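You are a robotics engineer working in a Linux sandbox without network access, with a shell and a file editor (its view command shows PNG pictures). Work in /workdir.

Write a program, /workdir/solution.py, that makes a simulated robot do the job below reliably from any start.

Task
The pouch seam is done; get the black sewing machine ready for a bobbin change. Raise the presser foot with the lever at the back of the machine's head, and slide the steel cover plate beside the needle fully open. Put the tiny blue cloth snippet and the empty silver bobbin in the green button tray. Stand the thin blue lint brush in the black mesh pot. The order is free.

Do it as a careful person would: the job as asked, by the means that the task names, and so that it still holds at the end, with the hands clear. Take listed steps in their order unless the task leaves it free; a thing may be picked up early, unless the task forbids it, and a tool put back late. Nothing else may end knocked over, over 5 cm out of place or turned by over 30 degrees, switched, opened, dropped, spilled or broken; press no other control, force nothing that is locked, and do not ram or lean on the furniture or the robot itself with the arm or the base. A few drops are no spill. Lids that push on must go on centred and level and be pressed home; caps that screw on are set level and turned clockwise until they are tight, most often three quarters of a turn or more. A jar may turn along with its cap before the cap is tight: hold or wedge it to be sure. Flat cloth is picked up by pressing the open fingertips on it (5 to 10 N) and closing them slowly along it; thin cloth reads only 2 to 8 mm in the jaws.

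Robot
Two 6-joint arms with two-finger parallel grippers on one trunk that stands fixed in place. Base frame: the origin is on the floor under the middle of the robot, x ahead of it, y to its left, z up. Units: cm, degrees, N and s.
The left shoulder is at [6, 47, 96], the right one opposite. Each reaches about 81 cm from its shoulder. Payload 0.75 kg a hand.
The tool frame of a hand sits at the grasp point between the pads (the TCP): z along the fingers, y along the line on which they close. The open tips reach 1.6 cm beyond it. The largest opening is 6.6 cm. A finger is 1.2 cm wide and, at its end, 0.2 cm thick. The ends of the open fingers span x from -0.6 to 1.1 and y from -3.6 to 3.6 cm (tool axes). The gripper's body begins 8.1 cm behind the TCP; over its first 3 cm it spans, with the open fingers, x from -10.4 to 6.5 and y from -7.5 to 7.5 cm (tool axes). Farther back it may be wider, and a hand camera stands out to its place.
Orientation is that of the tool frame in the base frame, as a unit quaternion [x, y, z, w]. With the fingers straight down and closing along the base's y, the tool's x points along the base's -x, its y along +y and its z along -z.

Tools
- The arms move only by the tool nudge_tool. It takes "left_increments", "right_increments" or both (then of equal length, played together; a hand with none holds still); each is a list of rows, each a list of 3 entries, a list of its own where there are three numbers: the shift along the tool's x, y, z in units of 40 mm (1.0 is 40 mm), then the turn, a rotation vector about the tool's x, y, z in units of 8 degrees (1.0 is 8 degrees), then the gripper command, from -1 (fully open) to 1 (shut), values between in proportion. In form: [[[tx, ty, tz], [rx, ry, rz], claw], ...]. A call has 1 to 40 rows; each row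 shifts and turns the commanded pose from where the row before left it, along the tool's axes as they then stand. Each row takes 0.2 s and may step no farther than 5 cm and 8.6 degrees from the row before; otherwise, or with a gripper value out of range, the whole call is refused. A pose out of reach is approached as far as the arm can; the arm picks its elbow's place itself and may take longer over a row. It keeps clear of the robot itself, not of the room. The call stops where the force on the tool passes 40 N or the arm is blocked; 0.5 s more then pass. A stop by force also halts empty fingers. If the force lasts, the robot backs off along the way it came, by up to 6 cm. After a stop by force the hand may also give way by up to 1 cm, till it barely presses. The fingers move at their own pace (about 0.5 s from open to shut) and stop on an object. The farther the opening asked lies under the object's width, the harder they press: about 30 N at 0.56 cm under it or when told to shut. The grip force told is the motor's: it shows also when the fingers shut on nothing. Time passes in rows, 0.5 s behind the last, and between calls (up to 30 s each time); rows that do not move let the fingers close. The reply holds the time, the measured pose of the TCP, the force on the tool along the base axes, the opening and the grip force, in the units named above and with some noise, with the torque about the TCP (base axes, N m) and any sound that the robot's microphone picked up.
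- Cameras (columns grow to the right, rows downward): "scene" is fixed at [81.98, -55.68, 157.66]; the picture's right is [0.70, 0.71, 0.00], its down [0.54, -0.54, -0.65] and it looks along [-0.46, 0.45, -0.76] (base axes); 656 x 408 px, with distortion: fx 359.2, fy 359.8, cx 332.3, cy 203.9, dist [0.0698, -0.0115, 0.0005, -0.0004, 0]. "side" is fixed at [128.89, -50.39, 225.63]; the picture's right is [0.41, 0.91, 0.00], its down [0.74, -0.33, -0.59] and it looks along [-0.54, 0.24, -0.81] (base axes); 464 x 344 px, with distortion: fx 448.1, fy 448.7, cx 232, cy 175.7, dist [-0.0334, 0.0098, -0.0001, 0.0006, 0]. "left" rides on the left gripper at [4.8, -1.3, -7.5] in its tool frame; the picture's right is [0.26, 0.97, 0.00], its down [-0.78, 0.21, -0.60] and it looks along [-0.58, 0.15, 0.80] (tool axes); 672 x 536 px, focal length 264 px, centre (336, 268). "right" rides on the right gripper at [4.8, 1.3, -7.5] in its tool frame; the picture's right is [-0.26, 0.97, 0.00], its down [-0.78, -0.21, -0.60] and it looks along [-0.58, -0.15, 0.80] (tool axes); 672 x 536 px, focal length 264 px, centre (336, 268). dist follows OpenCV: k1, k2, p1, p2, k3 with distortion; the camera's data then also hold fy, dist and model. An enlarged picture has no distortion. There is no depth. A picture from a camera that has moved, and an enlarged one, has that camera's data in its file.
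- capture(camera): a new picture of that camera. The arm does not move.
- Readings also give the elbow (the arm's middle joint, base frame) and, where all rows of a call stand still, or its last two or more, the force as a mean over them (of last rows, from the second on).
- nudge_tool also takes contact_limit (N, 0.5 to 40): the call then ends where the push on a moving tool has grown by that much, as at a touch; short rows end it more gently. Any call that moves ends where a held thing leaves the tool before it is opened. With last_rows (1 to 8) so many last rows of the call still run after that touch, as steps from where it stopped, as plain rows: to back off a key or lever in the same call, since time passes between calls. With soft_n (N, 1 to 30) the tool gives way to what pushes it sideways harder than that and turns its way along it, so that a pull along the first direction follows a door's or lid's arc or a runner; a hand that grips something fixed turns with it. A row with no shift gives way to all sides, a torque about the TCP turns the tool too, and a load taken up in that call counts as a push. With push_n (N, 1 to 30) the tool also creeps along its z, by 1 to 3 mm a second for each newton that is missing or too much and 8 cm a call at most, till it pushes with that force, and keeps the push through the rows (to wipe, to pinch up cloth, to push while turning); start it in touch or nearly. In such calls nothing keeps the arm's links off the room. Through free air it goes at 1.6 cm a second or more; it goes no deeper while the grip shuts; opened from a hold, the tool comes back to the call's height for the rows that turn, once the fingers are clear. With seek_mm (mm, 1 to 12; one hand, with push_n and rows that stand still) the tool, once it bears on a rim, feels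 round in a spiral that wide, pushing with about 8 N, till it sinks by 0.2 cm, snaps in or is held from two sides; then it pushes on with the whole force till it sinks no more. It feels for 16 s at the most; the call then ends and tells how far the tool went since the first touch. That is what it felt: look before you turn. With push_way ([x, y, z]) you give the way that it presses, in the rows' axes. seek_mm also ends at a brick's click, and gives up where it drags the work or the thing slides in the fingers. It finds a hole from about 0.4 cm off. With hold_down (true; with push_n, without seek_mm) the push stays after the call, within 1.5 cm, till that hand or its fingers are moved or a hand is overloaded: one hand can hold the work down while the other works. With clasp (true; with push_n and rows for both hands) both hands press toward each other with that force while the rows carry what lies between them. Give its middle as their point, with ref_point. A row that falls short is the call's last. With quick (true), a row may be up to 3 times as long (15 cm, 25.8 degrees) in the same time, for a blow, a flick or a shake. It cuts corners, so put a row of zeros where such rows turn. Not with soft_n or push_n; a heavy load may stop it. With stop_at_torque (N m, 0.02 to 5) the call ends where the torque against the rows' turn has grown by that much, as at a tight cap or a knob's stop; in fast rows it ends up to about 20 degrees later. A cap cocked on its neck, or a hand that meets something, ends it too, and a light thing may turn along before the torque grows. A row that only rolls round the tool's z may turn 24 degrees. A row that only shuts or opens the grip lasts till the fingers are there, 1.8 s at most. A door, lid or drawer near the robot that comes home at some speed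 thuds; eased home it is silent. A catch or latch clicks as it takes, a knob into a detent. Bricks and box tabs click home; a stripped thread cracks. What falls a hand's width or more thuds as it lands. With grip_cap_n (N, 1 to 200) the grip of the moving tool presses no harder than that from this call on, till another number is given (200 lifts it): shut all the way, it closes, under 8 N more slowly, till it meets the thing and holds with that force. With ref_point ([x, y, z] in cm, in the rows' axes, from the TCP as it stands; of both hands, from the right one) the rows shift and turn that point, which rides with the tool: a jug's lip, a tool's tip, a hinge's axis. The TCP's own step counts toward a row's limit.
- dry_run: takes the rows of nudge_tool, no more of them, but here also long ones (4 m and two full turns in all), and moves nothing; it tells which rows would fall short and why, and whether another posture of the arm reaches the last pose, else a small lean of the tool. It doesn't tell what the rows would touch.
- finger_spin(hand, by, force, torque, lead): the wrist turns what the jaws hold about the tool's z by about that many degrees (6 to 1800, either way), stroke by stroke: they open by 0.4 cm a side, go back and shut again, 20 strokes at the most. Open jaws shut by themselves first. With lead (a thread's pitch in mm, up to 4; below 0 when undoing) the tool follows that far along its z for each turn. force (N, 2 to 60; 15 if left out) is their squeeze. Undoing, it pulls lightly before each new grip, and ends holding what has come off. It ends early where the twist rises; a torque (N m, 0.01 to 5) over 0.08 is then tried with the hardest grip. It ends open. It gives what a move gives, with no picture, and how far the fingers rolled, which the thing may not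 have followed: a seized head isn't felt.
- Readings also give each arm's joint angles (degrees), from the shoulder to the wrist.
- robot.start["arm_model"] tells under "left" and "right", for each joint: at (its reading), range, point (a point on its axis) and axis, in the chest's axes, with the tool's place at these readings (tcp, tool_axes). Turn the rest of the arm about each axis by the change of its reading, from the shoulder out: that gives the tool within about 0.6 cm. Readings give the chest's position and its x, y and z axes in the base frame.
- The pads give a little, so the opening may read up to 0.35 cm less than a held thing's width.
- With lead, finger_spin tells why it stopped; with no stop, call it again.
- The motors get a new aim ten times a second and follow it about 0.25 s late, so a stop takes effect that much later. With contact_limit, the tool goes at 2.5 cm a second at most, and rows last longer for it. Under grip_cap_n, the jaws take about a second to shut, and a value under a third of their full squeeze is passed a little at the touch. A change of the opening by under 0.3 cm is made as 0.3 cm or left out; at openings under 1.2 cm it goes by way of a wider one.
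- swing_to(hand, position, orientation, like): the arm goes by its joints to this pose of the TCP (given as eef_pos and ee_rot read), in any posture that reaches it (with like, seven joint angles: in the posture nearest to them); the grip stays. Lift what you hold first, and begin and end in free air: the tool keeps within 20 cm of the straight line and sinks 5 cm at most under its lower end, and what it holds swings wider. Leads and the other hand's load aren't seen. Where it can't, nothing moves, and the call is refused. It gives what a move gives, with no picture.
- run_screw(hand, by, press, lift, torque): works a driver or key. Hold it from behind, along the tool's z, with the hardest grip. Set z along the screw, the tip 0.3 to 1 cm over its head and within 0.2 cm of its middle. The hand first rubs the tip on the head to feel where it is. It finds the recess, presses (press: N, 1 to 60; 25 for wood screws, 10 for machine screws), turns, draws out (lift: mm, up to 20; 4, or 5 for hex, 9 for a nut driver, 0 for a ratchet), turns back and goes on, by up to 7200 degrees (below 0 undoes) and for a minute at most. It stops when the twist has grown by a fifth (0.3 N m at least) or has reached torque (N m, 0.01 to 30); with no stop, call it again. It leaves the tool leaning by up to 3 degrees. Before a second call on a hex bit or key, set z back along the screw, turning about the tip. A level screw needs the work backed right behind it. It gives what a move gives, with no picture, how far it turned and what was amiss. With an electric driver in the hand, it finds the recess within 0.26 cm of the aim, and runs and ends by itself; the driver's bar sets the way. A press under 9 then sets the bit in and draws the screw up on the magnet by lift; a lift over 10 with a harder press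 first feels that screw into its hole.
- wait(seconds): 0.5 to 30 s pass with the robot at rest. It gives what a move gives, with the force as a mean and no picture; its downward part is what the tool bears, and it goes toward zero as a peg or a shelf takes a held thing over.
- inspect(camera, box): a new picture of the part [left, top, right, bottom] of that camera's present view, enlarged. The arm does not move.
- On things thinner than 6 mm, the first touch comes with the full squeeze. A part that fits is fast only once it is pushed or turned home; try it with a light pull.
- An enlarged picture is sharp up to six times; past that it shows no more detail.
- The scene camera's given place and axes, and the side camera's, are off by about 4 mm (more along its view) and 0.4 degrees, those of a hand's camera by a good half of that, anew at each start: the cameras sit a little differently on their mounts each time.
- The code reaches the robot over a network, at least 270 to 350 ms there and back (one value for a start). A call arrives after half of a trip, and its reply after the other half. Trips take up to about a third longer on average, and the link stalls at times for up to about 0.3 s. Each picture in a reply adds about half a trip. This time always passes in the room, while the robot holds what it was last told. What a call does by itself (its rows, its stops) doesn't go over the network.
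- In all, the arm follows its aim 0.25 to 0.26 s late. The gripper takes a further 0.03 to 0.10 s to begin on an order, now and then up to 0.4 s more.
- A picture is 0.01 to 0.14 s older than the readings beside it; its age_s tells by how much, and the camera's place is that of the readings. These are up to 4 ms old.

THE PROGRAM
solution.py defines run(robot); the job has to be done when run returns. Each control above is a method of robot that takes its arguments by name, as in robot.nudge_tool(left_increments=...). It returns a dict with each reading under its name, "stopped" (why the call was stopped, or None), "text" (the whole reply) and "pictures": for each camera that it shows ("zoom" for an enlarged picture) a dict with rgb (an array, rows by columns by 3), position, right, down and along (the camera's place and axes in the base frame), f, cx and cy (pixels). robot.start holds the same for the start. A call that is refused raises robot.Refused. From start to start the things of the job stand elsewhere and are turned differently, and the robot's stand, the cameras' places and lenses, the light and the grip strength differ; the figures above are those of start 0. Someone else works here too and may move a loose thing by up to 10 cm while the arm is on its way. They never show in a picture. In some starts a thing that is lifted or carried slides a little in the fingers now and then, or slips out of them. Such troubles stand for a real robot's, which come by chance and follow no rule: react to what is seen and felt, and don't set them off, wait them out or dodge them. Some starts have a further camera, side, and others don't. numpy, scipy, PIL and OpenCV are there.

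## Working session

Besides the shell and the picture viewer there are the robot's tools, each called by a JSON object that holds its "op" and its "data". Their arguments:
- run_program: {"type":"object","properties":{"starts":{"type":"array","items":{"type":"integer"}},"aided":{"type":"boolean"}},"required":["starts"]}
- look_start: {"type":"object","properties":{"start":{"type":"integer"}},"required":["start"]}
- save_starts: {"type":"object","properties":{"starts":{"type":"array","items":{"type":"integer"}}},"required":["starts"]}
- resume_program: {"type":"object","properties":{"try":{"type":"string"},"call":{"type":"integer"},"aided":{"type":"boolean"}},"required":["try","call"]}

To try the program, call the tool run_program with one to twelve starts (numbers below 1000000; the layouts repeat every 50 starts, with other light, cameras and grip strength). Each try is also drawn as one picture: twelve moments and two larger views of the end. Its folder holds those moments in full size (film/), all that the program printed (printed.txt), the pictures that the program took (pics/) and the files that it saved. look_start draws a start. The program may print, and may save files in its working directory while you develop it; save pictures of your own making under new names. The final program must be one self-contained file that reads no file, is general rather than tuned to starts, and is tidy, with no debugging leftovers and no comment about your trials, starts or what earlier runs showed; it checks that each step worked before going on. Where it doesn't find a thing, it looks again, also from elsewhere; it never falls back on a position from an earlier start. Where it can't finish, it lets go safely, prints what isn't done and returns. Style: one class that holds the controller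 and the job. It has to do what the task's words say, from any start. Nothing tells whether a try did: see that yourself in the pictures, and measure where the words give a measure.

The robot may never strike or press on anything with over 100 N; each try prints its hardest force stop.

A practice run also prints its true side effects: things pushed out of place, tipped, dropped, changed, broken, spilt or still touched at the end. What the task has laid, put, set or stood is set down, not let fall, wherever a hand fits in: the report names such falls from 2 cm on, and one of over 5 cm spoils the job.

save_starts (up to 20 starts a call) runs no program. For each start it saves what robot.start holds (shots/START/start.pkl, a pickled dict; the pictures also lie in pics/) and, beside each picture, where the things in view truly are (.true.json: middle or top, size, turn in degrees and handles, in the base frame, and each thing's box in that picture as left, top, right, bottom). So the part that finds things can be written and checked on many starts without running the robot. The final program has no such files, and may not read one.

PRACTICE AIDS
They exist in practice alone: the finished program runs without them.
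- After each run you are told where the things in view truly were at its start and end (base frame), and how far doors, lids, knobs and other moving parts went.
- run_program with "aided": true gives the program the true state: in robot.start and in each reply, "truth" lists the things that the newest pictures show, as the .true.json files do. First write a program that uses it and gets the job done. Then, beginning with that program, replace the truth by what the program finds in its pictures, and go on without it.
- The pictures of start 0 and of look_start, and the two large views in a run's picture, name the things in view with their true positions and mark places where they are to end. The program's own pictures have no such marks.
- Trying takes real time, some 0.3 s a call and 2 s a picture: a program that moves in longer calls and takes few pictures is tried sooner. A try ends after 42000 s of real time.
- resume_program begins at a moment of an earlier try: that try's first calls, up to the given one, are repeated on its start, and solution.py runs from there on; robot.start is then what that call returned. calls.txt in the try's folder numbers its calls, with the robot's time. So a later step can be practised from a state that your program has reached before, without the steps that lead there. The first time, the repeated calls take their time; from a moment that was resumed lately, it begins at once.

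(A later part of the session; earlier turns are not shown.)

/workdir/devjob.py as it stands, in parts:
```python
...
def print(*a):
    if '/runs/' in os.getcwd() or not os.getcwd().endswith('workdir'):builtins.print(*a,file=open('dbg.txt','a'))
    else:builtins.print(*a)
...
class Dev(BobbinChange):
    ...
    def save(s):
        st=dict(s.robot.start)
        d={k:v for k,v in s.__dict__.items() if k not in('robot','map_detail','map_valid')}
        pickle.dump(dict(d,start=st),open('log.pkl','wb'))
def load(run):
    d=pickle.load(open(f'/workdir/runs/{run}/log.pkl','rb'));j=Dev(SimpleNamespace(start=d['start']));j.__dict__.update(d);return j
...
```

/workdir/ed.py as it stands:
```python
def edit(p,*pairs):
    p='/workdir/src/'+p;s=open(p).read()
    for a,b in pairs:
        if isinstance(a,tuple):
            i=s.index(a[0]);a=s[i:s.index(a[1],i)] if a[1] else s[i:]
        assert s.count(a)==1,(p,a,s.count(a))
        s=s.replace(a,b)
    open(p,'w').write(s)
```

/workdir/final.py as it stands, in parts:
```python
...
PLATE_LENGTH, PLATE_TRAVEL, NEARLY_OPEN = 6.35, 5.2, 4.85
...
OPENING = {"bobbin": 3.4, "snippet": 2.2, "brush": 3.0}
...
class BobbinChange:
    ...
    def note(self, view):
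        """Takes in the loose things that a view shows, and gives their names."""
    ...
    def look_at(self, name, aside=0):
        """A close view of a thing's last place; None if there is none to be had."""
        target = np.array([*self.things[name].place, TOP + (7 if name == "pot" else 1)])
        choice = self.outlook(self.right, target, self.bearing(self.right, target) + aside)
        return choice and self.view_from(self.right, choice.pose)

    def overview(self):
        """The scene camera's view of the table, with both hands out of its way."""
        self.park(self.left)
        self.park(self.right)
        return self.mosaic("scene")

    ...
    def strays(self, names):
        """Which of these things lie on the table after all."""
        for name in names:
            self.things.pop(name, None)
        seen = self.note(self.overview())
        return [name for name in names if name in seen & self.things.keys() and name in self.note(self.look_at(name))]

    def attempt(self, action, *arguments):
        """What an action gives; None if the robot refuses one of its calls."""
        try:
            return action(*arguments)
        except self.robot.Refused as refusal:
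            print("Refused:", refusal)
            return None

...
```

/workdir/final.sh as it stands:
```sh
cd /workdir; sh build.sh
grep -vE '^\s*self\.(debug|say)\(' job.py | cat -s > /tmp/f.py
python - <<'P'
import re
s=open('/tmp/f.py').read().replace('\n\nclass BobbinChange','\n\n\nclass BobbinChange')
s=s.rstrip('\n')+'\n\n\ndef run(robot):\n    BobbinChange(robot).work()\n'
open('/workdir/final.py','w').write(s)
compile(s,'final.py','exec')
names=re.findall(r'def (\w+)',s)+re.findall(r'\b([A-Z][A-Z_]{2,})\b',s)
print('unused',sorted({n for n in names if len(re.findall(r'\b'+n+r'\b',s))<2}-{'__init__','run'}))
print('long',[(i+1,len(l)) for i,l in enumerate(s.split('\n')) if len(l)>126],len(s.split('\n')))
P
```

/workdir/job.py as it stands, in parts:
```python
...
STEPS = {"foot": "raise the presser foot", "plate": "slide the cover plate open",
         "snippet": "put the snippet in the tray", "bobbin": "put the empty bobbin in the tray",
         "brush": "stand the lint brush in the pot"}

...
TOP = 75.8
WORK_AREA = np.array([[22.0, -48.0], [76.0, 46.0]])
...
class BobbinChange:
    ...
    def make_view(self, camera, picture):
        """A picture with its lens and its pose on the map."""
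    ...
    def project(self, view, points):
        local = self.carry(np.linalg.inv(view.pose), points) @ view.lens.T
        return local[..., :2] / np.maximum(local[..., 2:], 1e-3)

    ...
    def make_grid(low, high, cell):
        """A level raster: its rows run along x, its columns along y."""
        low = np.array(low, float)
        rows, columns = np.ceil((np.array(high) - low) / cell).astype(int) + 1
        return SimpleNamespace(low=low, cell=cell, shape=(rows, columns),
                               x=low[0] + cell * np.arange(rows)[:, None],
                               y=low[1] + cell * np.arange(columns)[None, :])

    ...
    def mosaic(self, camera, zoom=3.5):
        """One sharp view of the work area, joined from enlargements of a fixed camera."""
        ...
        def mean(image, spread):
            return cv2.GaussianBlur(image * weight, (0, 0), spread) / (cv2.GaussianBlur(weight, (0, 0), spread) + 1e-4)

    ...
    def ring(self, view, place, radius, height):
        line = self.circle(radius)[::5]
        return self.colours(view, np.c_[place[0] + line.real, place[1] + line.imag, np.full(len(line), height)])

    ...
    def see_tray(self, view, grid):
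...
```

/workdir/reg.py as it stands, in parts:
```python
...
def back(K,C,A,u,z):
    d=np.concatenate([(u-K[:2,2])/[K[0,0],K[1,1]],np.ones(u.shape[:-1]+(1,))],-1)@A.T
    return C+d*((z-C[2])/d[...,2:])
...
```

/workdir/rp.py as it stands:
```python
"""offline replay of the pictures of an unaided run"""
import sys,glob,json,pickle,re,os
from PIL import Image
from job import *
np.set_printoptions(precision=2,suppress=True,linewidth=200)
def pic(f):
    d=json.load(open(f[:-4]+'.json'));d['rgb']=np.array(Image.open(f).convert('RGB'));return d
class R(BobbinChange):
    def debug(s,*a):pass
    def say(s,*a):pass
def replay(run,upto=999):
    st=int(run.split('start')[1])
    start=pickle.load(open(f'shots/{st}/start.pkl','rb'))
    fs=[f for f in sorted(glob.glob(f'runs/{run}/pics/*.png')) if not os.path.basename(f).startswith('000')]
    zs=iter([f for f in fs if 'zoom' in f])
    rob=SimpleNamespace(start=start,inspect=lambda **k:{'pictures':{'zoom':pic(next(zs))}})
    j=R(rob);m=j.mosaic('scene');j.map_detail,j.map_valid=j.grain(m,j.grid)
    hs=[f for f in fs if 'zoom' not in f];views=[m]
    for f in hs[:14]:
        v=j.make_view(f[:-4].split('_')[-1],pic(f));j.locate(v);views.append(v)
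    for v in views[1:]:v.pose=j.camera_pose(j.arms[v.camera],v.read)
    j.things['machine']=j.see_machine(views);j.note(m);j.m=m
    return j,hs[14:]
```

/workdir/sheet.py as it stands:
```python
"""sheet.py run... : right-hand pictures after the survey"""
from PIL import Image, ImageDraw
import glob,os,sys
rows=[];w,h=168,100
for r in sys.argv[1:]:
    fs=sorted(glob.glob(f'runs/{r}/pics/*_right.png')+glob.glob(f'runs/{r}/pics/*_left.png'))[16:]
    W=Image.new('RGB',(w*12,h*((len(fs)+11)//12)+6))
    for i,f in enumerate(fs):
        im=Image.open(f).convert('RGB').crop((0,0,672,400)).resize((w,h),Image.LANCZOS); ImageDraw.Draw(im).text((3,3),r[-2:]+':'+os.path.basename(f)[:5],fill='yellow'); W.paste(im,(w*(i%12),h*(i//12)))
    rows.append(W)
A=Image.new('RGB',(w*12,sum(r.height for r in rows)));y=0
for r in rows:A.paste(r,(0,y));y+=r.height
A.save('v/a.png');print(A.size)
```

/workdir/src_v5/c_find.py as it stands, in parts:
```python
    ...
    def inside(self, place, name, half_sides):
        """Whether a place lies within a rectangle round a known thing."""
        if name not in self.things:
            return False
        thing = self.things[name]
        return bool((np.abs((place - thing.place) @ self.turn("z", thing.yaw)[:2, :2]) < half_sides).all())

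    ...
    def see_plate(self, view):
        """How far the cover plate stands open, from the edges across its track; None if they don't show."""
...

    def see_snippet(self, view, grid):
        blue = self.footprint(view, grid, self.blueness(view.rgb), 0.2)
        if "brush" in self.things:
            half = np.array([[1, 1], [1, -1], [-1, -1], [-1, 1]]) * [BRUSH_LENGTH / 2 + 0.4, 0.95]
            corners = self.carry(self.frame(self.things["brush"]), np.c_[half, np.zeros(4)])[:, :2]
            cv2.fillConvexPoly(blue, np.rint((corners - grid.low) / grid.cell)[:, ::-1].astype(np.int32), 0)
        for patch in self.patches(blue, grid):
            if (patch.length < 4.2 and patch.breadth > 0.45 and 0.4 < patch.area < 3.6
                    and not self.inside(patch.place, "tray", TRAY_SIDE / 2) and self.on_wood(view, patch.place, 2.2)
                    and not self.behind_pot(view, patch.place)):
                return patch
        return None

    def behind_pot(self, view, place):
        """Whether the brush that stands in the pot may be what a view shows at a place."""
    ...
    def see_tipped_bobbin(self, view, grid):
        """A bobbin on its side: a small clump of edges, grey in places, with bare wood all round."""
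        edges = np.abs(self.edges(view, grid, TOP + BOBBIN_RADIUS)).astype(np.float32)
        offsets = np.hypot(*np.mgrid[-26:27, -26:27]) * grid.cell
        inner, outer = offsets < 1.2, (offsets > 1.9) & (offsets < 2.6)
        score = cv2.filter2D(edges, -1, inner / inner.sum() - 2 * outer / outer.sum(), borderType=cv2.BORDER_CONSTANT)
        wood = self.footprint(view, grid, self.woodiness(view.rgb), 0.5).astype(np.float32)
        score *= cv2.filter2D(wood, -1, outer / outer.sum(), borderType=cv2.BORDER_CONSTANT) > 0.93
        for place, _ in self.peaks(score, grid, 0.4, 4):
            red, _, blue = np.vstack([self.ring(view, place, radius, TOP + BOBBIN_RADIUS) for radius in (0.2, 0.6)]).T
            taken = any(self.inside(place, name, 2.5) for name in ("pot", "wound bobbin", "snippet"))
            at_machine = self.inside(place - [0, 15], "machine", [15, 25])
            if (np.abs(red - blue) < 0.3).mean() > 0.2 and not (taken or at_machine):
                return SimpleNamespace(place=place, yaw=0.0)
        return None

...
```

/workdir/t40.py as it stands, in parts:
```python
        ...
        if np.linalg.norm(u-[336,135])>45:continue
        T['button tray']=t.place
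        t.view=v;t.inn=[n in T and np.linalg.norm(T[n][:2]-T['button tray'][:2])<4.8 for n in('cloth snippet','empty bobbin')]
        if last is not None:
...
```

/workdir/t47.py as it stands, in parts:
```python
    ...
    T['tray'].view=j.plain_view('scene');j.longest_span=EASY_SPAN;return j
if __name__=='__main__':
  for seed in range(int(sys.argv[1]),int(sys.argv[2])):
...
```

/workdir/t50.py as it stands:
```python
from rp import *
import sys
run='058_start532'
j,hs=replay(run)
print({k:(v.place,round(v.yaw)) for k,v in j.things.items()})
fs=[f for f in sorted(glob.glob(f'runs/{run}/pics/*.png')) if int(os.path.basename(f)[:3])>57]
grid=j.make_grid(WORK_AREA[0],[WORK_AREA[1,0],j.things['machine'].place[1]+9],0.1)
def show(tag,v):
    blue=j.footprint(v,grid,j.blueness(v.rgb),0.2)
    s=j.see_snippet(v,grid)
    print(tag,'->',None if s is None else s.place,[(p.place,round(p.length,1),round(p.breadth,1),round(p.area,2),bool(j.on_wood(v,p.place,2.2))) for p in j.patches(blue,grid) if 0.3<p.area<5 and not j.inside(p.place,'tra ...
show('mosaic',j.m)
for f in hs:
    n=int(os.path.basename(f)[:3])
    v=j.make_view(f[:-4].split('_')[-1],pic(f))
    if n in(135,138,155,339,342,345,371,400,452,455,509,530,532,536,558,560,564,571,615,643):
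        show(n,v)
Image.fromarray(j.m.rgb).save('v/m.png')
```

View /workdir/v/a.png

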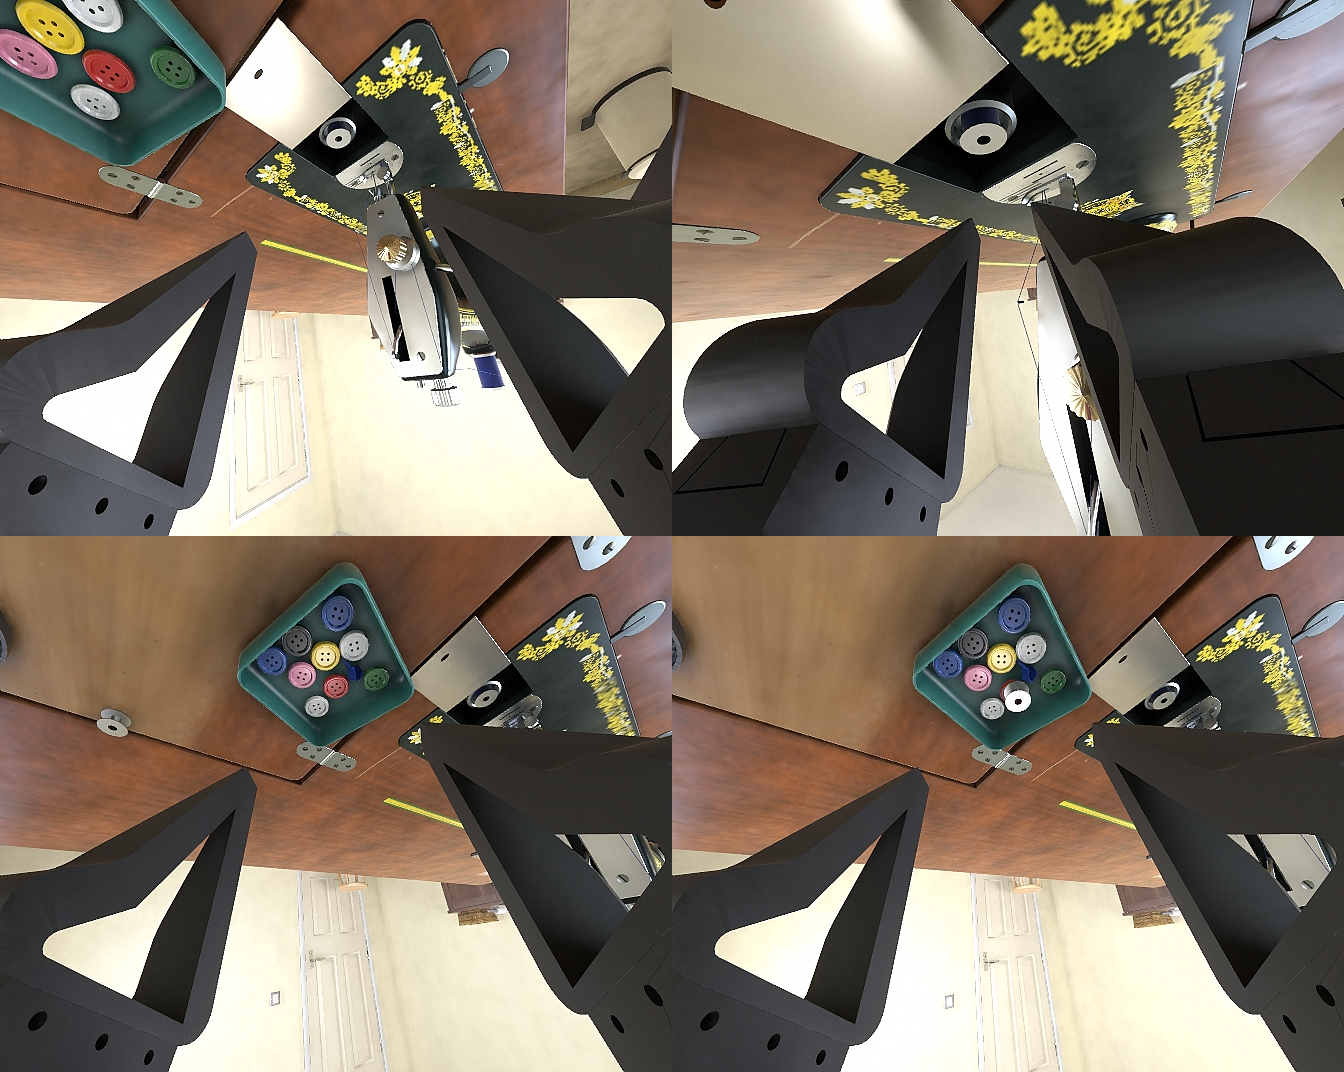

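```bash
cd /workdir && cp -r src src_v6 && ls shots | sort -n | tr '\n' ' '; ls runs | tail -90 | tr '\n' ' '; grep -n "machine\", \[" src/*.py; python - <<'E'
import pickle,numpy as np
a=pickle.load(open('/workdir/shots/532/start.pkl','rb'));b=pickle.load(open('/workdir/shots/3/start.pkl','rb'))
print(a.keys());print(a['chest position'],b['chest position'])
for h in('left','right'):
    print(a['arm_model'][h]['tcp'],b['arm_model'][h]['tcp'],a['arm_model'][h]['at'],b['arm_model'][h]['at'])
print(a['pictures']['scene'].keys())
E
```

```text
0 1 2 3 4 5 6 7 8 9 10 11 12 13 14 15 16 17 18 19 20 21 22 23 24 25 26 27 28 29 30 31 32 33 34 35 36 37 38 39 40 41 42 43 44 45 46 47 48 49 56 100 101 102 103 104 105 106 107 108 109 111 112 113 114 115 116 117 119 150 151 152 153 154 155 156 157 158 159 160 161 162 163 164 165 166 167 168 169 200 201 202 203 204 205 206 207 208 209 210 211 212 213 214 215 216 217 218 219 250 251 252 253 254 255 256 257 258 259 260 261 262 263 264 265 266 267 268 269 300 417 423 432 532 032_start203 032_start218 032_start53 032_start64 033_start20 033_start21 033_start22 033_start23 033_start24 033_start25 035_start23 035_start73 036_start123 036_start153 036_start164 036_start21 036_start73 037_start26 037_start27 037_start28 037_start29 037_start30 037_start31 038_start32 038_start33 038_start34 038_start35 038_start36 038_start37 039_start32 039_start35 040_start32 042_start38 042_start39 042_start40 042_start41 042_start42 042_start43 043_start44 043_start45 043_start46 043_start47 043_start48 043_start49 044_start42 046_start323 046_start332 046_start338 046_start342 046_start346 046_start348 047_start123 047_start206 047_start21 047_start268 047_start346 047_start38 047_start56 048_start407 048_start411 048_start417 048_start424 048_start429 048_start437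 049_start423 049_start432 049_start438 049_start442 049_start448 049_start471 051_start432 052_start432 054_start432 054_start74 054_start82 055_start432 056_start124 056_start132 056_start182 056_start432 057_start124 057_start232 057_start432 057_start95 058_start518 058_start524 058_start527 058_start532 058_start545 058_start582 src/c_find.py:197:            if self.inside(place, "tray", TRAY_SIDE / 2) or self.inside(place - [0, 15], "machine", [13, 19]):
src/c_find.py:220:            at_machine = self.inside(place - [0, 15], "machine", [15, 25])
dict_keys(['stopped', 'text', 'clock', 'left_eef_pos', 'left_ee_rot', 'left_force', 'left_wrist_torque', 'left_gripper_width', 'left_finger_force', 'left_joint angles', 'left_elbow', 'right_eef_pos', 'right_ee_rot', 'right_force', 'right_wrist_torque', 'right_gripper_width', 'right_finger_force', 'right_joint angles', 'right_elbow', 'chest position', 'chest axes', 'pictures', 'arm_model'])
[-0.02, 0.0, 96.0] [-0.01, 0.01, 95.99]
[31.7, 15.86, 8.2] [29.83, 19.11, 15.51] [50.47, 9.15, 0.0, 81.81, 0.01, 89.81, 50.38] [49.49, 2.82, 0.0, 76.01, 0.01, 101.66, 49.43]
[34.26, -8.97, 8.07] [28.55, -5.16, 8.11] [53.4, 24.44, 0.0, 59.45, -0.01, 96.92, 53.31] [61.71, 24.68, 0.0, 58.99, -0.06, 96.97, 61.66]
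dict_keys(['position', 'right', 'down', 'along', 'f', 'cx', 'cy', 'fy', 'dist', 'model', 'age_s', 'rgb'])
```

{"op": "save_starts", "data": {"starts": [323,332,338,342,346,348,407,411,424,429,437,438,442,448,471,518,524,527,545,582]}}

```text
shots/323: start.pkl, pics/000_scene.true.json, pics/000_right.true.json, pics/000_left.true.json, pics/000_side.true.json
shots/332: start.pkl, pics/000_scene.true.json, pics/000_right.true.json, pics/000_left.true.json, pics/000_side.true.json
shots/338: start.pkl, pics/000_scene.true.json, pics/000_right.true.json, pics/000_left.true.json, pics/000_side.true.json
shots/342: start.pkl, pics/000_scene.true.json, pics/000_right.true.json, pics/000_left.true.json, pics/000_side.true.json
shots/346: start.pkl, pics/000_scene.true.json, pics/000_right.true.json, pics/000_left.true.json, pics/000_side.true.json
shots/348: start.pkl, pics/000_scene.true.json, pics/000_right.true.json, pics/000_left.true.json, pics/000_side.true.json
shots/407: start.pkl, pics/000_scene.true.json, pics/000_right.true.json, pics/000_left.true.json, pics/000_side.true.json
shots/411: start.pkl, pics/000_scene.true.json, pics/000_right.true.json, pics/000_left.true.json, pics/000_side.true.json
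shots/424: start.pkl, pics/000_scene.true.json, pics/000_right.true.json, pics/000_left.true.json, pics/000_side.true.json
shots/429: start.pkl, pics/000_scene.true.json, pics/000_right.true.json, pics/000_left.true.json, pics/000_side.true.json
shots/437: start.pkl, pics/000_scene.true.json, pics/000_right.true.json, pics/000_left.true.json, pics/000_side.true.json
shots/438: start.pkl, pics/000_scene.true.json, pics/000_right.true.json, pics/000_left.true.json, pics/000_side.true.json
shots/442: start.pkl, pics/000_scene.true.json, pics/000_right.true.json, pics/000_left.true.json, pics/000_side.true.json
shots/448: start.pkl, pics/000_scene.true.json, pics/000_right.true.json, pics/000_left.true.json, pics/000_side.true.json
shots/471: start.pkl, pics/000_scene.true.json, pics/000_right.true.json, pics/000_left.true.json, pics/000_side.true.json
shots/518: start.pkl, pics/000_scene.true.json, pics/000_right.true.json, pics/000_left.true.json, pics/000_side.true.json
shots/524: start.pkl, pics/000_scene.true.json, pics/000_right.true.json, pics/000_left.true.json, pics/000_side.true.json
shots/527: start.pkl, pics/000_scene.true.json, pics/000_right.true.json, pics/000_left.true.json, pics/000_side.true.json
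shots/545: start.pkl, pics/000_scene.true.json, pics/000_right.true.json, pics/000_left.true.json, pics/000_side.true.json
shots/582: start.pkl, pics/000_scene.true.json, pics/000_right.true.json, pics/000_left.true.json, pics/000_side.true.json
```

```bash
cd /workdir && nproc && python - <<'E'
from ed import edit
edit('c_find.py',
("""    def see_snippet(self, view, grid):
""","""    def on_machine(self, place, margin=0.0):
        \"\"\"Whether a place is on the machine's bed; the bobbin in its well, wound with blue, has to stay there.\"\"\"
        return self.inside(place - [0, 15], "machine", np.add([13, 19], margin))

    def see_snippet(self, view, grid):
"""),
("""                    and not self.behind_pot(view, patch.place)):
                return patch""","""                    and not self.on_machine(patch.place) and not self.behind_pot(view, patch.place)):
                return patch"""),
("""or self.inside(place - [0, 15], "machine", [13, 19]):""","""or self.on_machine(place):"""),
("""            at_machine = self.inside(place - [0, 15], "machine", [15, 25])
""",""),
("""and not (taken or at_machine):""","""and not (taken or self.on_machine(place, [2, 6])):"""),
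)
E
sh final.sh
cat > t51.py <<'E'
"""audit: all detections in all pictures of unaided runs, against where things truly were at the start"""
from rp import *
from multiprocessing import Pool
import cv2;cv2.setNumThreads(1)
NAMES={'snippet':'cloth snippet','bobbin':'empty bobbin','brush':'lint brush','tray':'button tray','pot':'pen pot'}
def one(run):
    try:j,hs=replay(run)
    except Exception as e:return run+' ERR '+repr(e)
    out=[run]
    first={k:v.place.copy() for k,v in j.things.items()}
    grid=j.make_grid(WORK_AREA[0],[WORK_AREA[1,0],j.things['machine'].place[1]+9],0.1)
    fs=[f for f in sorted(glob.glob(f'runs/{run}/pics/*.png')) if os.path.basename(f)>os.path.basename(hs[0])]
    seq={}
    for f in fs:
        n=os.path.basename(f)[:5];cam=f[:-4].split('_')[-1]
        if cam=='left':continue
        v=j.make_view('scene' if cam=='zoom' else cam,pic(f))
        s=j.see_snippet(v,grid)
        if s is not None and ('snippet' not in first or np.linalg.norm(s.place-first['snippet'])>1.5):
            out.append(f'   {n} snippet {s.place-j.things["machine"].place} a{s.area:.2f}')
    zs=[f for f in fs if 'zoom' in f]
    k=sum(1 for f in sorted(glob.glob(f'runs/{run}/pics/*.png')) if 'zoom' in f and int(os.path.basename(f)[:3])<17)
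    it=iter(zs[-k:]);j.robot.inspect=lambda **kw:{'pictures':{'zoom':pic(next(it))}}
    try:
        m=j.mosaic('scene');out[0]+=f' plate start {j.see_plate(j.m)} end {j.see_plate(m)}'
    except StopIteration:out[0]+=' nomosaic'
    return '\n'.join(out)
if __name__=='__main__':
    runs=[r for r in sorted(os.listdir('runs')) if r[:3] in('033','037','038','042','043','046','048','049','058')]
    with Pool(os.cpu_count()) as p:
        for o in p.imap(one,runs):print(o,flush=True)
E
timeout 570 python t51.py > v/audit.txt 2>&1; cat v/audit.txt
```

```text
2
unused ['CHAIN_APPROX_NONE', 'INTER_NEAREST', 'MORPH_CLOSE', 'MORPH_ELLIPSE', 'MORPH_OPEN', 'RETR_EXTERNAL', 'TM_CCORR_NORMED', 'WARP_INVERSE_MAP']
long [] 1652
033_start20 plate start 0.0 end 5.207090074902851
   236_r snippet [ 14.9  -37.99] a0.45
033_start21 plate start 0.007188505092012321 end 5.256667542627795
   307_z snippet [  5.78 -45.23] a1.49
   317_z snippet [  6.63 -45.59] a3.39
   320_z snippet [  6.62 -45.58] a3.37
033_start22 plate start 0.023749479756848758 end 5.35029174853576
   224_z snippet [ 13.25 -46.8 ] a1.87
   232_r snippet [ 12.66 -44.75] a0.52
033_start23 plate start 0.0 end 5.282329493783469
033_start24 plate start 0.003403317669478412 end 5.201211772829932
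   225_z snippet [ 16.93 -37.87] a2.33
033_start25 plate start 0.05737647022899753 end 5.275581024634481
   225_r snippet [ -2.87 -22.32] a1.75
   227_z snippet [ -2.83 -22.43] a1.52
   228_r snippet [ -2.84 -22.34] a1.77
   231_z snippet [ -2.83 -22.43] a1.52
   232_r snippet [ -2.9 -22.3] a1.89
   240_r snippet [ -2.92 -22.33] a1.94
   311_z snippet [ 11.35 -49.4 ] a1.78
   318_r snippet [ 11.   -51.65] a0.63
   322_z snippet [ 10.29 -50.55] a2.76
   325_z snippet [ 10.28 -50.56] a2.77
037_start26 plate start 0.008324195569659132 end 5.323180108722929
   234_z snippet [ -6.32 -38.48] a3.11
   248_z snippet [  5.27 -42.22] a3.40
   259_z snippet [  4.69 -41.98] a2.08
037_start27 plate start 0.0 end 5.376008230848344
   179_r snippet [-15.26 -30.75] a0.45
   240_z snippet [  7.23 -49.01] a2.71
   251_z snippet [  7.16 -49.08] a3.14
   253_z snippet [  7.17 -49.1 ] a3.07
   254_z snippet [  7.15 -49.1 ] a3.05
037_start28 nomosaic
037_start29 plate start 0.0 end 5.314365737743408
037_start30 plate start 0.0 end 5.285254534709619
   141_r snippet [ -2.56 -18.25] a1.85
   146_r snippet [ -2.59 -18.19] a2.00
   149_r snippet [ -2.58 -18.19] a2.02
   156_r snippet [ -2.62 -17.85] a2.25
037_start31 plate start 0.007275440811670287 end 5.273002874839551
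   274_z snippet [ 15.02 -51.32] a2.97
   282_r snippet [ 16.29 -49.97] a0.43
038_start32 plate start 0.03338595050309934 end 5.09404053780485
   307_r snippet [ 15.2  -39.65] a0.48
   310_z snippet [ 20.25 -40.2 ] a1.79
   314_z snippet [ 20.2  -40.15] a1.83
   328_z snippet [ 20.2  -40.15] a1.82
   337_r snippet [ 15.83 -39.09] a2.43
   339_r snippet [ 15.75 -39.7 ] a0.66
   353_r snippet [ 34.19 -46.61] a1.60
   360_z snippet [ 20.2  -40.15] a1.82
   374_z snippet [ 20.2  -40.15] a1.81
   380_r snippet [ 16.97 -38.84] a3.12
   384_r snippet [ 15.84 -39.11] a2.43
   393_r snippet [ 16.07 -39.5 ] a2.29
   401_r snippet [ 34.31 -46.68] a1.46
   407_z snippet [ 20.2  -40.15] a1.85
038_start33 plate start 0.0 end 5.289771196815453
   145_r snippet [24.17 -6.85] a1.52
   223_r snippet [ 16.85 -37.65] a0.94
038_start34 plate start 0.0 end 5.2905230155877945
   211_z snippet [  2.66 -47.53] a0.93
   222_z snippet [  2.68 -47.68] a1.29
   225_z snippet [  2.72 -47.7 ] a1.46
038_start35 plate start 0.021823055664349413 end 5.387134405745877
   204_r snippet [ -0.47 -30.89] a0.64
   221_z snippet [  5.82 -48.01] a0.85
   232_z snippet [  5.85 -48.  ] a1.01
   235_z snippet [  5.89 -47.97] a1.04
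038_start36 plate start 0.007047175460273359 end 5.338854849718242
038_start37 plate start 0.0019229841439324603 end 5.239471633887196
042_start38 plate start 0.0233413397940895 end 5.15462134720465
   281_z snippet [ 12.1  -36.92] a2.44
   292_r snippet [ 11.16 -39.61] a1.73
042_start39 plate start 0.011647093260871611 end 5.259607463894653
   240_z snippet [ 11.61 -47.08] a2.50
   243_z snippet [ 11.61 -47.11] a2.41
042_start40 plate start 0.0 end 5.292212466678264
042_start41 plate start 0.011862259789503771 end 5.378442057342079
042_start42 plate start 0.0 end 5.290117553659863
   380_z snippet [  0.7 -43.5] a2.01
   382_z snippet [  0.7  -43.46] a2.02
042_start43 nomosaic
   216_z snippet [ -0.33 -38.1 ] a2.27
   226_z snippet [ -0.3 -38.2] a2.69
   229_z snippet [ -0.29 -38.18] a2.79
   230_z snippet [ -0.3 -38.2] a2.80
043_start44 plate start 0.0 end 5.177646114567617
   231_r snippet [ -2.77 -31.72] a1.46
   233_z snippet [ -2.62 -31.91] a1.78
   234_r snippet [ -2.73 -31.72] a1.35
   237_z snippet [ -2.62 -31.91] a1.76
   238_r snippet [ -2.73 -31.68] a1.19
   264_z snippet [ 22.99 -44.72] a2.77
   268_z snippet [ 22.9 -44.7] a2.77
043_start45 plate start 0.0 end 5.444618252607509
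043_start46 plate start 0.02894369655119036 end 5.390343093056369
   273_z snippet [ 14.41 -47.28] a0.70
   283_z snippet [ 14.37 -47.98] a1.32
   286_z snippet [ 14.46 -48.05] a1.70
043_start47 plate start 0.0 end 5.285424233527118
   208_r snippet [ -0.9 -43.7] a0.57
043_start48 plate start 0.0050017609162548386 end 5.199099536282557
043_start49 plate start 0.02009598452218908 end 5.199120384485321
   139_z snippet [  0.62 -28.84] a2.50
   140_r snippet [  0.73 -29.02] a3.54
   146_r snippet [  0.72 -28.92] a3.08
   148_z snippet [  0.62 -28.84] a2.50
   149_r snippet [  0.72 -28.97] a3.06
   152_z snippet [  0.62 -28.84] a2.50
   153_r snippet [  0.76 -29.01] a3.48
   167_z snippet [  0.6  -28.85] a2.45
   171_z snippet [  0.62 -28.86] a2.53
   187_z snippet [  0.61 -28.83] a2.44
   197_z snippet [  0.6  -28.85] a2.54
   201_z snippet [  0.6  -28.85] a2.54
   213_r snippet [  0.7  -28.89] a2.82
   215_z snippet [  0.61 -28.85] a2.48
   218_z snippet [  0.6  -28.85] a2.44
   231_z snippet [  5.65 -35.05] a1.80
   242_r snippet [  5.12 -37.55] a0.62
046_start323 plate start 0.0 end 5.241382290271837
   135_r snippet [ -2.71 -18.04] a1.99
   137_r snippet [ -2.75 -17.98] a1.93
   150_r snippet [ -2.69 -17.95] a1.93
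   153_r snippet [ -2.78 -17.99] a1.82
   166_r snippet [ -2.77 -17.95] a1.80
   169_z snippet [ -2.7  -18.15] a2.12
   170_r snippet [ -2.77 -17.75] a1.73
   172_z snippet [ -2.7  -18.15] a2.09
   173_r snippet [ -2.75 -17.7 ] a1.74
   177_r snippet [ -2.5  -17.12] a1.39
046_start332 plate start None end 5.258576316806486
   301_r snippet [ 12.8 -35.6] a2.31
046_start338 plate start 0.0 end 5.39606366398579
   249_z snippet [ 12.73 -41.67] a3.40
   257_r snippet [ 12.6  -44.63] a0.67
046_start342 plate start 0.0008515767116943351 end 5.311927704925814
   247_z snippet [  1.3  -43.35] a0.41
   249_z snippet [  1.32 -43.3 ] a0.43
   250_z snippet [  1.28 -43.32] a0.47
046_start346 plate start 0.0 end 5.166124004471133
046_start348 plate start None end 5.261821398474406
   151_r snippet [  8.51 -13.13] a1.99
048_start407 plate start 0.0042551207353474394 end 5.318826400851037
   141_r snippet [24.13 -8.28] a0.82
   207_r snippet [ 14.5  -26.85] a1.64
   209_r snippet [ 14.58 -27.08] a1.43
   212_z snippet [ 14.38 -27.02] a1.35
   213_r snippet [ 14.57 -27.06] a1.41
   215_z snippet [ 14.38 -27.02] a1.35
   216_r snippet [ 14.74 -26.98] a1.73
   228_z snippet [  9.25 -47.16] a3.35
048_start411 plate start 0.0 end 5.283874205361052
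   149_r snippet [24.17 -9.32] a0.74
048_start417 plate start 0.054238599031973415 end 5.342354748277599
   205_r snippet [  3.74 -34.64] a0.50
048_start424 plate start 0.0008964521703441975 end 5.270315223065057
   214_z snippet [ 15.05 -35.35] a1.10
048_start429 plate start 0.0 end 5.393961579858954
   219_z snippet [ 17.15 -40.95] a0.59
   230_z snippet [ 17.13 -40.92] a0.70
   236_z snippet [ 17.1 -40.9] a0.77
048_start437 plate start 0.0 end 5.247419524121185
```

```bash
cd /workdir && cat > t52.py <<'E'
from rp import *
from PIL import ImageDraw
items=[('038_start33',145),('048_start407',141),('048_start411',149),('046_start348',151),('037_start27',179),('038_start35',204),('043_start47',208),('048_start417',205)]
W=Image.new('RGB',(1344,4*300))
for i,(run,n) in enumerate(items):
    j,hs=replay(run)
    v=j.make_view('right',pic(f'runs/{run}/pics/{n}_right.png'))
    grid=j.make_grid(WORK_AREA[0],[WORK_AREA[1,0],j.things['machine'].place[1]+9],0.1)
    s=j.see_snippet(v,grid);u=j.project(v,[*s.place,TOP])
    t=j.see_tray(v,grid)
    print(run,n,s,'tray known',j.things['tray'].place,'now',t and (t.place,t.score),j.ring(v,s.place,0.2,TOP+.2).mean(0))
    im=Image.fromarray(v.rgb);d=ImageDraw.Draw(im);d.ellipse([*(u-18),*(u+18)],outline='magenta')
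    y=int(np.clip(u[1]-150,0,236));W.paste(im.crop((0,y,672,y+300)),(672*(i%2),300*(i//2)))
W.save('v/a.png')
E
python t52.py
```

```text
038_start33 145 namespace(place=array([64.27,  8.65]), yaw=30.963754653930664, length=2.5695796966552735, breadth=1.0432422637939454, area=1.5200000000000002) tray known [55.37  1.67] now (array([55.41,  1.77]), np.float32(0.33993277)) [3.4  3.58 4.03]
048_start407 141 namespace(place=array([64.23,  6.92]), yaw=21.801410675048828, length=2.142648696899414, breadth=0.6756555557250977, area=0.8200000000000002) tray known [51.23  1.61] now (array([51.48,  1.68]), np.float32(0.35150602)) [2.41 2.72 3.62]
048_start411 149 namespace(place=array([64.67,  5.28]), yaw=14.03624439239502, length=2.3070741653442384, breadth=0.5123105525970459, area=0.7400000000000001) tray known [51.74  1.35] now (array([51.85,  1.4 ]), np.float32(0.35508868)) [2.86 3.06 3.81]
046_start348 151 namespace(place=array([47.91,  3.17]), yaw=153.43495178222656, length=1.9335758209228517, breadth=1.6652477264404297, area=1.9900000000000004) tray known [44.1  -0.45] now (array([45.2 , -0.02]), np.float32(0.4151783)) [3.42 3.73 4.46]
037_start27 179 namespace(place=array([24.34, -8.85]), yaw=143.13010025024414, length=1.1, breadth=0.6199999809265138, area=0.45000000000000007) tray known [53.26 -6.91] now (array([53., -7.]), np.float32(0.19063546)) [4.4  4.54 4.88]
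038_start35 204 namespace(place=array([ 43.53, -19.29]), yaw=63.43495178222656, length=1.0391485214233398, breadth=0.8602630138397217, area=0.6400000000000001) tray known [55.19 -4.35] now None [4.03 4.39 4.99]
043_start47 208 namespace(place=array([ 38.9, -27.8]), yaw=90.0, length=1.1, breadth=0.7000000000000001, area=0.5700000000000001) tray known [51.35 -7.85] now (array([51.3 , -7.95]), np.float32(0.25152147)) [3.93 4.31 4.85]
048_start417 205 namespace(place=array([ 48.24, -23.34]), yaw=56.3099365234375, length=1.0707253456115724, breadth=0.6547001838684082, area=0.5000000000000001) tray known [51.56 -4.12] now (array([51.16, -3.8 ]), np.float32(0.12682149)) [3.86 4.29 4.91]
```

View /workdir/v/a.png

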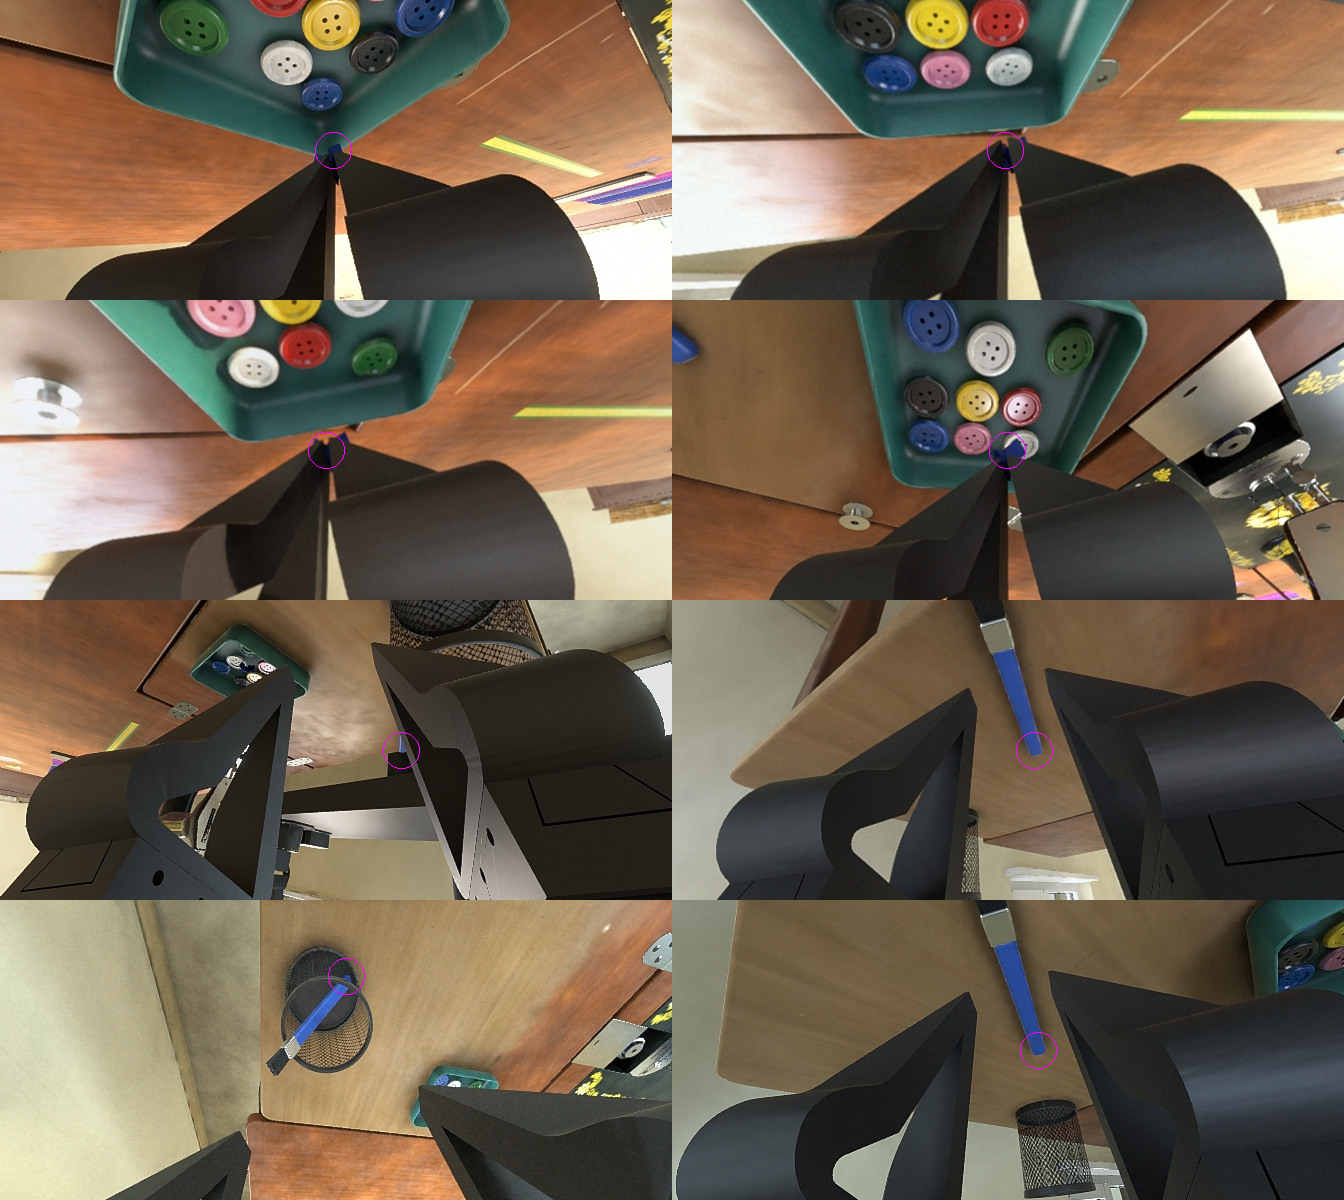

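```bash
cd /workdir && grep -n "def strays" -A14 src/f_job.py; grep -n "strays" src/*.py; grep -n "def open_plate" -B2 -A26 src/*.py
```

```text
522:    def strays(self, names):
523-        """Which of these things lie on the table after all."""
524-        for name in names:
525-            self.things.pop(name, None)
526-        seen = self.note(self.overview())
527-        return [name for name in names if name in seen & self.things.keys() and name in self.note(self.look_at(name))]
528-
529-    def attempt(self, action, *arguments):
530-        """What an action gives; None if the robot refuses one of its calls."""
531-        try:
532-            return action(*arguments)
533-        except self.robot.Refused as refusal:
534-            print("Refused:", refusal)
535-            return None
536-
src/f_job.py:522:    def strays(self, names):
src/f_job.py:553:            undone += self.attempt(self.strays, [name for name in OPENING if name not in undone]) or []
src/f_job.py-125-        self.settle(arm, self.shifted(self.where(arm), [0, 0, 3]), within=0.6)
src/f_job.py-126-
src/f_job.py:127:    def open_plate(self):
src/f_job.py-128-        """Draws the plate out until it is seen at the end of its track, or comes no farther just short of it."""
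src/f_job.py-129-        force = 12
src/f_job.py-130-        for _ in range(5):
src/f_job.py-131-            before = self.plate_travel() if self.plate_open is None else self.plate_open
src/f_job.py-132-            stroke = None if before is None else self.plate_stroke(before)
src/f_job.py-133-            if stroke is None:
src/f_job.py-134-                break
src/f_job.py-135-            self.plate_open = None
src/f_job.py-136-            self.draw_plate(stroke, force)
src/f_job.py-137-            self.plate_open = travel = self.plate_travel()
src/f_job.py-138-            if travel is None:
src/f_job.py-139-                break
src/f_job.py-140-            if travel > PLATE_TRAVEL - 0.12 or min(before, travel) > NEARLY_OPEN:
src/f_job.py-141-                return True
src/f_job.py-142-            if travel < min(before + stroke.length - 1, NEARLY_OPEN - 0.2):
src/f_job.py-143-                force = min(force + 6, 28)
src/f_job.py-144-        return False
src/f_job.py-145-
src/f_job.py-146-    # ------------------------------------------------- taking and carrying
src/f_job.py-147-
src/f_job.py-148-    def grip_pose(self, place, axes, level, opening=0.0, point=PINCH):
src/f_job.py-149-        """The tool pose with a point of the jaws over a place and its lowest fingertip at a level."""
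src/f_job.py-150-        pose = self.pose([*place, 0], axes) @ self.pose(-point)
src/f_job.py-151-        lowest = TIP - np.sign(axes[2]) * [TIP_HALF, opening / 2, 0]
src/f_job.py-152-        return self.shifted(pose, [0, 0, level - self.carry(pose, lowest)[2]])
src/f_job.py-153-
```

```bash
cd /workdir && python - <<'E'
from ed import edit
edit('f_job.py',
("""    # ------------------------------------------------- taking and carrying
""","""    def plate_pushed_back(self, view):
        \"\"\"Whether a view, and then a hand's from close by, show the plate less open than it was left.\"\"\"
        least = min(self.plate_open, PLATE_TRAVEL) - 0.15
        for measure in (partial(self.see_plate, view), self.plate_travel):
            travel = measure()
            if travel is None or travel > least:
                return False
        self.plate_open = travel
        return True

    # ------------------------------------------------- taking and carrying
"""),
(("    def strays(self, names):","    def attempt("),"""    def lapses(self, done):
        \"\"\"Which of these steps don't hold after all: a thing lies on the table, or the plate has gone back.\"\"\"
        names = [name for name in done if name in OPENING]
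        for name in names:
            self.things.pop(name, None)
        view = self.overview()
        seen = self.note(view)
        lapsed = [name for name in names if name in seen & self.things.keys() and name in self.note(self.look_at(name))]
        if "plate" in done and self.plate_pushed_back(view):
            lapsed.append("plate")
        return lapsed

"""),
("self.attempt(self.strays, [name for name in OPENING if name not in undone])","self.attempt(self.lapses, [name for name in steps if name not in undone])"),
)
E
sh final.sh && diff final_v6.py final.py; python t50.py | cut -c1-60; tail -n +1 v/audit.txt | grep -c plate; for r in 524 527 545 518 582; do echo $r; awk '{printf "%s ", substr($4,1,1)}' runs/058_start$r/calls.txt; echo; done; python sheet.py 058_start582 058_start524 058_start527 058_start545 058_start518
```

```text
unused ['CHAIN_APPROX_NONE', 'INTER_NEAREST', 'MORPH_CLOSE', 'MORPH_ELLIPSE', 'MORPH_OPEN', 'RETR_EXTERNAL', 'TM_CCORR_NORMED', 'WARP_INVERSE_MAP']
long [] 1667
727a728,731
>     def on_machine(self, place, margin=0.0):
>         """Whether a place is on the machine's bed; the bobbin in its well, wound with blue, has to stay there."""
>         return self.inside(place - [0, 15], "machine", np.add([13, 19], margin))
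> 
737c741
<                     and not self.behind_pot(view, patch.place)):
---
>                     and not self.on_machine(patch.place) and not self.behind_pot(view, patch.place)):
761c765
<             if self.inside(place, "tray", TRAY_SIDE / 2) or self.inside(place - [0, 15], "machine", [13, 19]):
---
>             if self.inside(place, "tray", TRAY_SIDE / 2) or self.on_machine(place):
784,785c788
<             at_machine = self.inside(place - [0, 15], "machine", [15, 25])
<             if (np.abs(red - blue) < 0.3).mean() > 0.2 and not (taken or at_machine):
---
>             if (np.abs(red - blue) < 0.3).mean() > 0.2 and not (taken or self.on_machine(place, [2, 6])):
1250a1254,1263
>     def plate_pushed_back(self, view):
>         """Whether a view, and then a hand's from close by, show the plate less open than it was left."""
>         least = min(self.plate_open, PLATE_TRAVEL) - 0.15
>         for measure in (partial(self.see_plate, view), self.plate_travel):
>             travel = measure()
>             if travel is None or travel > least:
>                 return False
>         self.plate_open = travel
>         return True
> 
1612,1613c1625,1627
<     def strays(self, names):
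<         """Which of these things lie on the table after all."""
---
>     def lapses(self, done):
>         """Which of these steps don't hold after all: a thing lies on the table, or the plate has gone back."""
>         names = [name for name in done if name in OPENING]
1616,1617c1630,1635
<         seen = self.note(self.overview())
<         return [name for name in names if name in seen & self.things.keys() and name in self.note(self.look_at(name))]
---
>         view = self.overview()
>         seen = self.note(view)
>         lapsed = [name for name in names if name in seen & self.things.keys() and name in self.note(self.look_at(name))]
>         if "plate" in done and self.plate_pushed_back(view):
>             lapsed.append("plate")
>         return lapsed
1641c1659
<             undone += self.attempt(self.strays, [name for name in OPENING if name not in undone]) or []
---
>             undone += self.attempt(self.lapses, [name for name in steps if name not in undone]) or []
{'machine': (array([39.4, 17.1]), 0), 'tray': (array([43.82,
mosaic -> [36.85 -1.6 ] [(array([36.85, -1.6 ]), 3.1, 1.0, 2
135 -> None [(array([39.15, 15.58]), 1.2, 0.6, 0.48, True), 
138 -> None [(array([38.68, 15.8 ]), 1.0, 0.6, 0.4, True)]
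155 -> [36.82 -1.75] [(array([36.82, -1.75]), 3.2, 1.0, 2.08
339 -> [36.81 -1.7 ] [(array([36.81, -1.7 ]), 3.1, 1.0, 2.1,
342 -> [36.84 -1.5 ] [(array([36.84, -1.5 ]), 2.6, 0.9, 1.75
345 -> [36.76 -1.56] [(array([36.76, -1.56]), 2.8, 1.0, 2.01
371 -> None [(array([39.18, 15.61]), 1.2, 0.6, 0.45, True)]
400 -> None [(array([39.19, 15.54]), 1.1, 0.5, 0.39, True)]
452 -> None [(array([39.2 , 15.55]), 1.1, 0.6, 0.49, True)]
455 -> None [(array([38.67, 15.77]), 1.0, 0.6, 0.38, True)]
509 -> None [(array([38.72, 15.77]), 1.0, 0.5, 0.36, False)]
530 -> None [(array([38.86, 15.63]), 1.1, 0.6, 0.44, True)]
532 -> None [(array([39.2 , 15.57]), 1.1, 0.7, 0.53, True)]
536 -> None []
558 -> None [(array([39.22, 15.55]), 1.2, 0.7, 0.55, False)]
560 -> None [(array([38.67, 15.79]), 1.0, 0.6, 0.38, True)]
564 -> None []
571 -> None [(array([38.51, 15.74]), 1.1, 0.8, 0.66, True)]
615 -> None [(array([38.69, 15.93]), 1.0, 0.8, 0.52, True)]
643 -> None [(array([38.74, 15.99]), 1.0, 0.7, 0.47, True)]
40
524
n n i i i i i i i i i i i i n n c n c n c n c n c n c n c n n n c n c n c n c n c n c n c n n n n n n n n n n n n n n n n n n n n n n n n n n n n n n n n n n n n n n n n n n c n n n n n c n c n n i c n i c n n n c n n n n n i c n i c n n n n n n c n c n c n i c n n i c n n n n n n n n i c n i c n n n n n c n c n c n i c n i c n n n n n n n n i c n i c n n n n n c n n i i i i i i i i i i i i i 
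527
n n i i i i i i i i i n n c n c n c n c n c n c n c n n n c n c n c n c n c n c n c n n n n n n n n n n n n n n n n n n n n n n n n n n n n n n n n n n n n n n n n n n c n n n n n n c n n c n i c n i c n n n n n n n c n n n n n n i c n i c n n n n n n c n c n c n n i i i i i i i i i n n c n i c n n i c n n n n n n n n n n i c n i c n n n n c n c n c n i c n i c n n n n n n n i c n i c n n n n n c n n i i i i i i i i i i 
545
n n i i i i i i i i n n c n c n c n c n c n c n c n n n c n c n c n c n c n c n c n n n n n n n n n n n n n n n n n n n n n n n n n n n n n n n n n n n n n n n n n n c n n n n n c n c n n n i c n i c n n n n n c n n n n n i c n n i c n n n n n n c n c n c n n i c n i c n n n c n c n n i c n i c n n n n n n n i c n i c n n n n c n c n c n i c n i c n n n n n n n n n i c n i c n n n n n c n n i i i i i i i i i 
518
n n i i i i i i i i i n n c n c n c n c n c n c n c n n n c n c n c n c n c n c n c n n n n n n n n n n n n n n n n n n n n n n n n n n n n n n n n n n n n n n n n n n n n n c n n n n n c n c n n i c n n i c n n n n n n c n n n n n i c n i c n n n n n n n c n c n c n i c n n i c n n n n n n n n i c n i c n n n n c n c n c n n i c n i c n n n n n n n n n n n i c n n n i c n n n n n c n n i i i i i i i i i i 
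582
n n i i i i i i i i i n n c n c n c n c n c n c n c n n n c n c n c n c n c n c n c n n n n n n n n n n n n n n n n n n n n n n n n n n n n n n n n n n n n n n n n n n n n n n c n n n n n n n n n n n n n n n n c n n n n n n c n c n i c n n n n n n n n c n c n i c n i c n n n n n c n n n n n i c n i c n n n n n n c n c n c n i c n n i c n n n n n n n n n n n i c n n n i c n n n n c n c n c n n i c n i c n n n n n n n n c n c n n i i i i i i i i i n n c n i c n i c n n n n n n n n n n i c n i c n n n n n c n n i i i i i i i i i i 
(2016, 1230)
```

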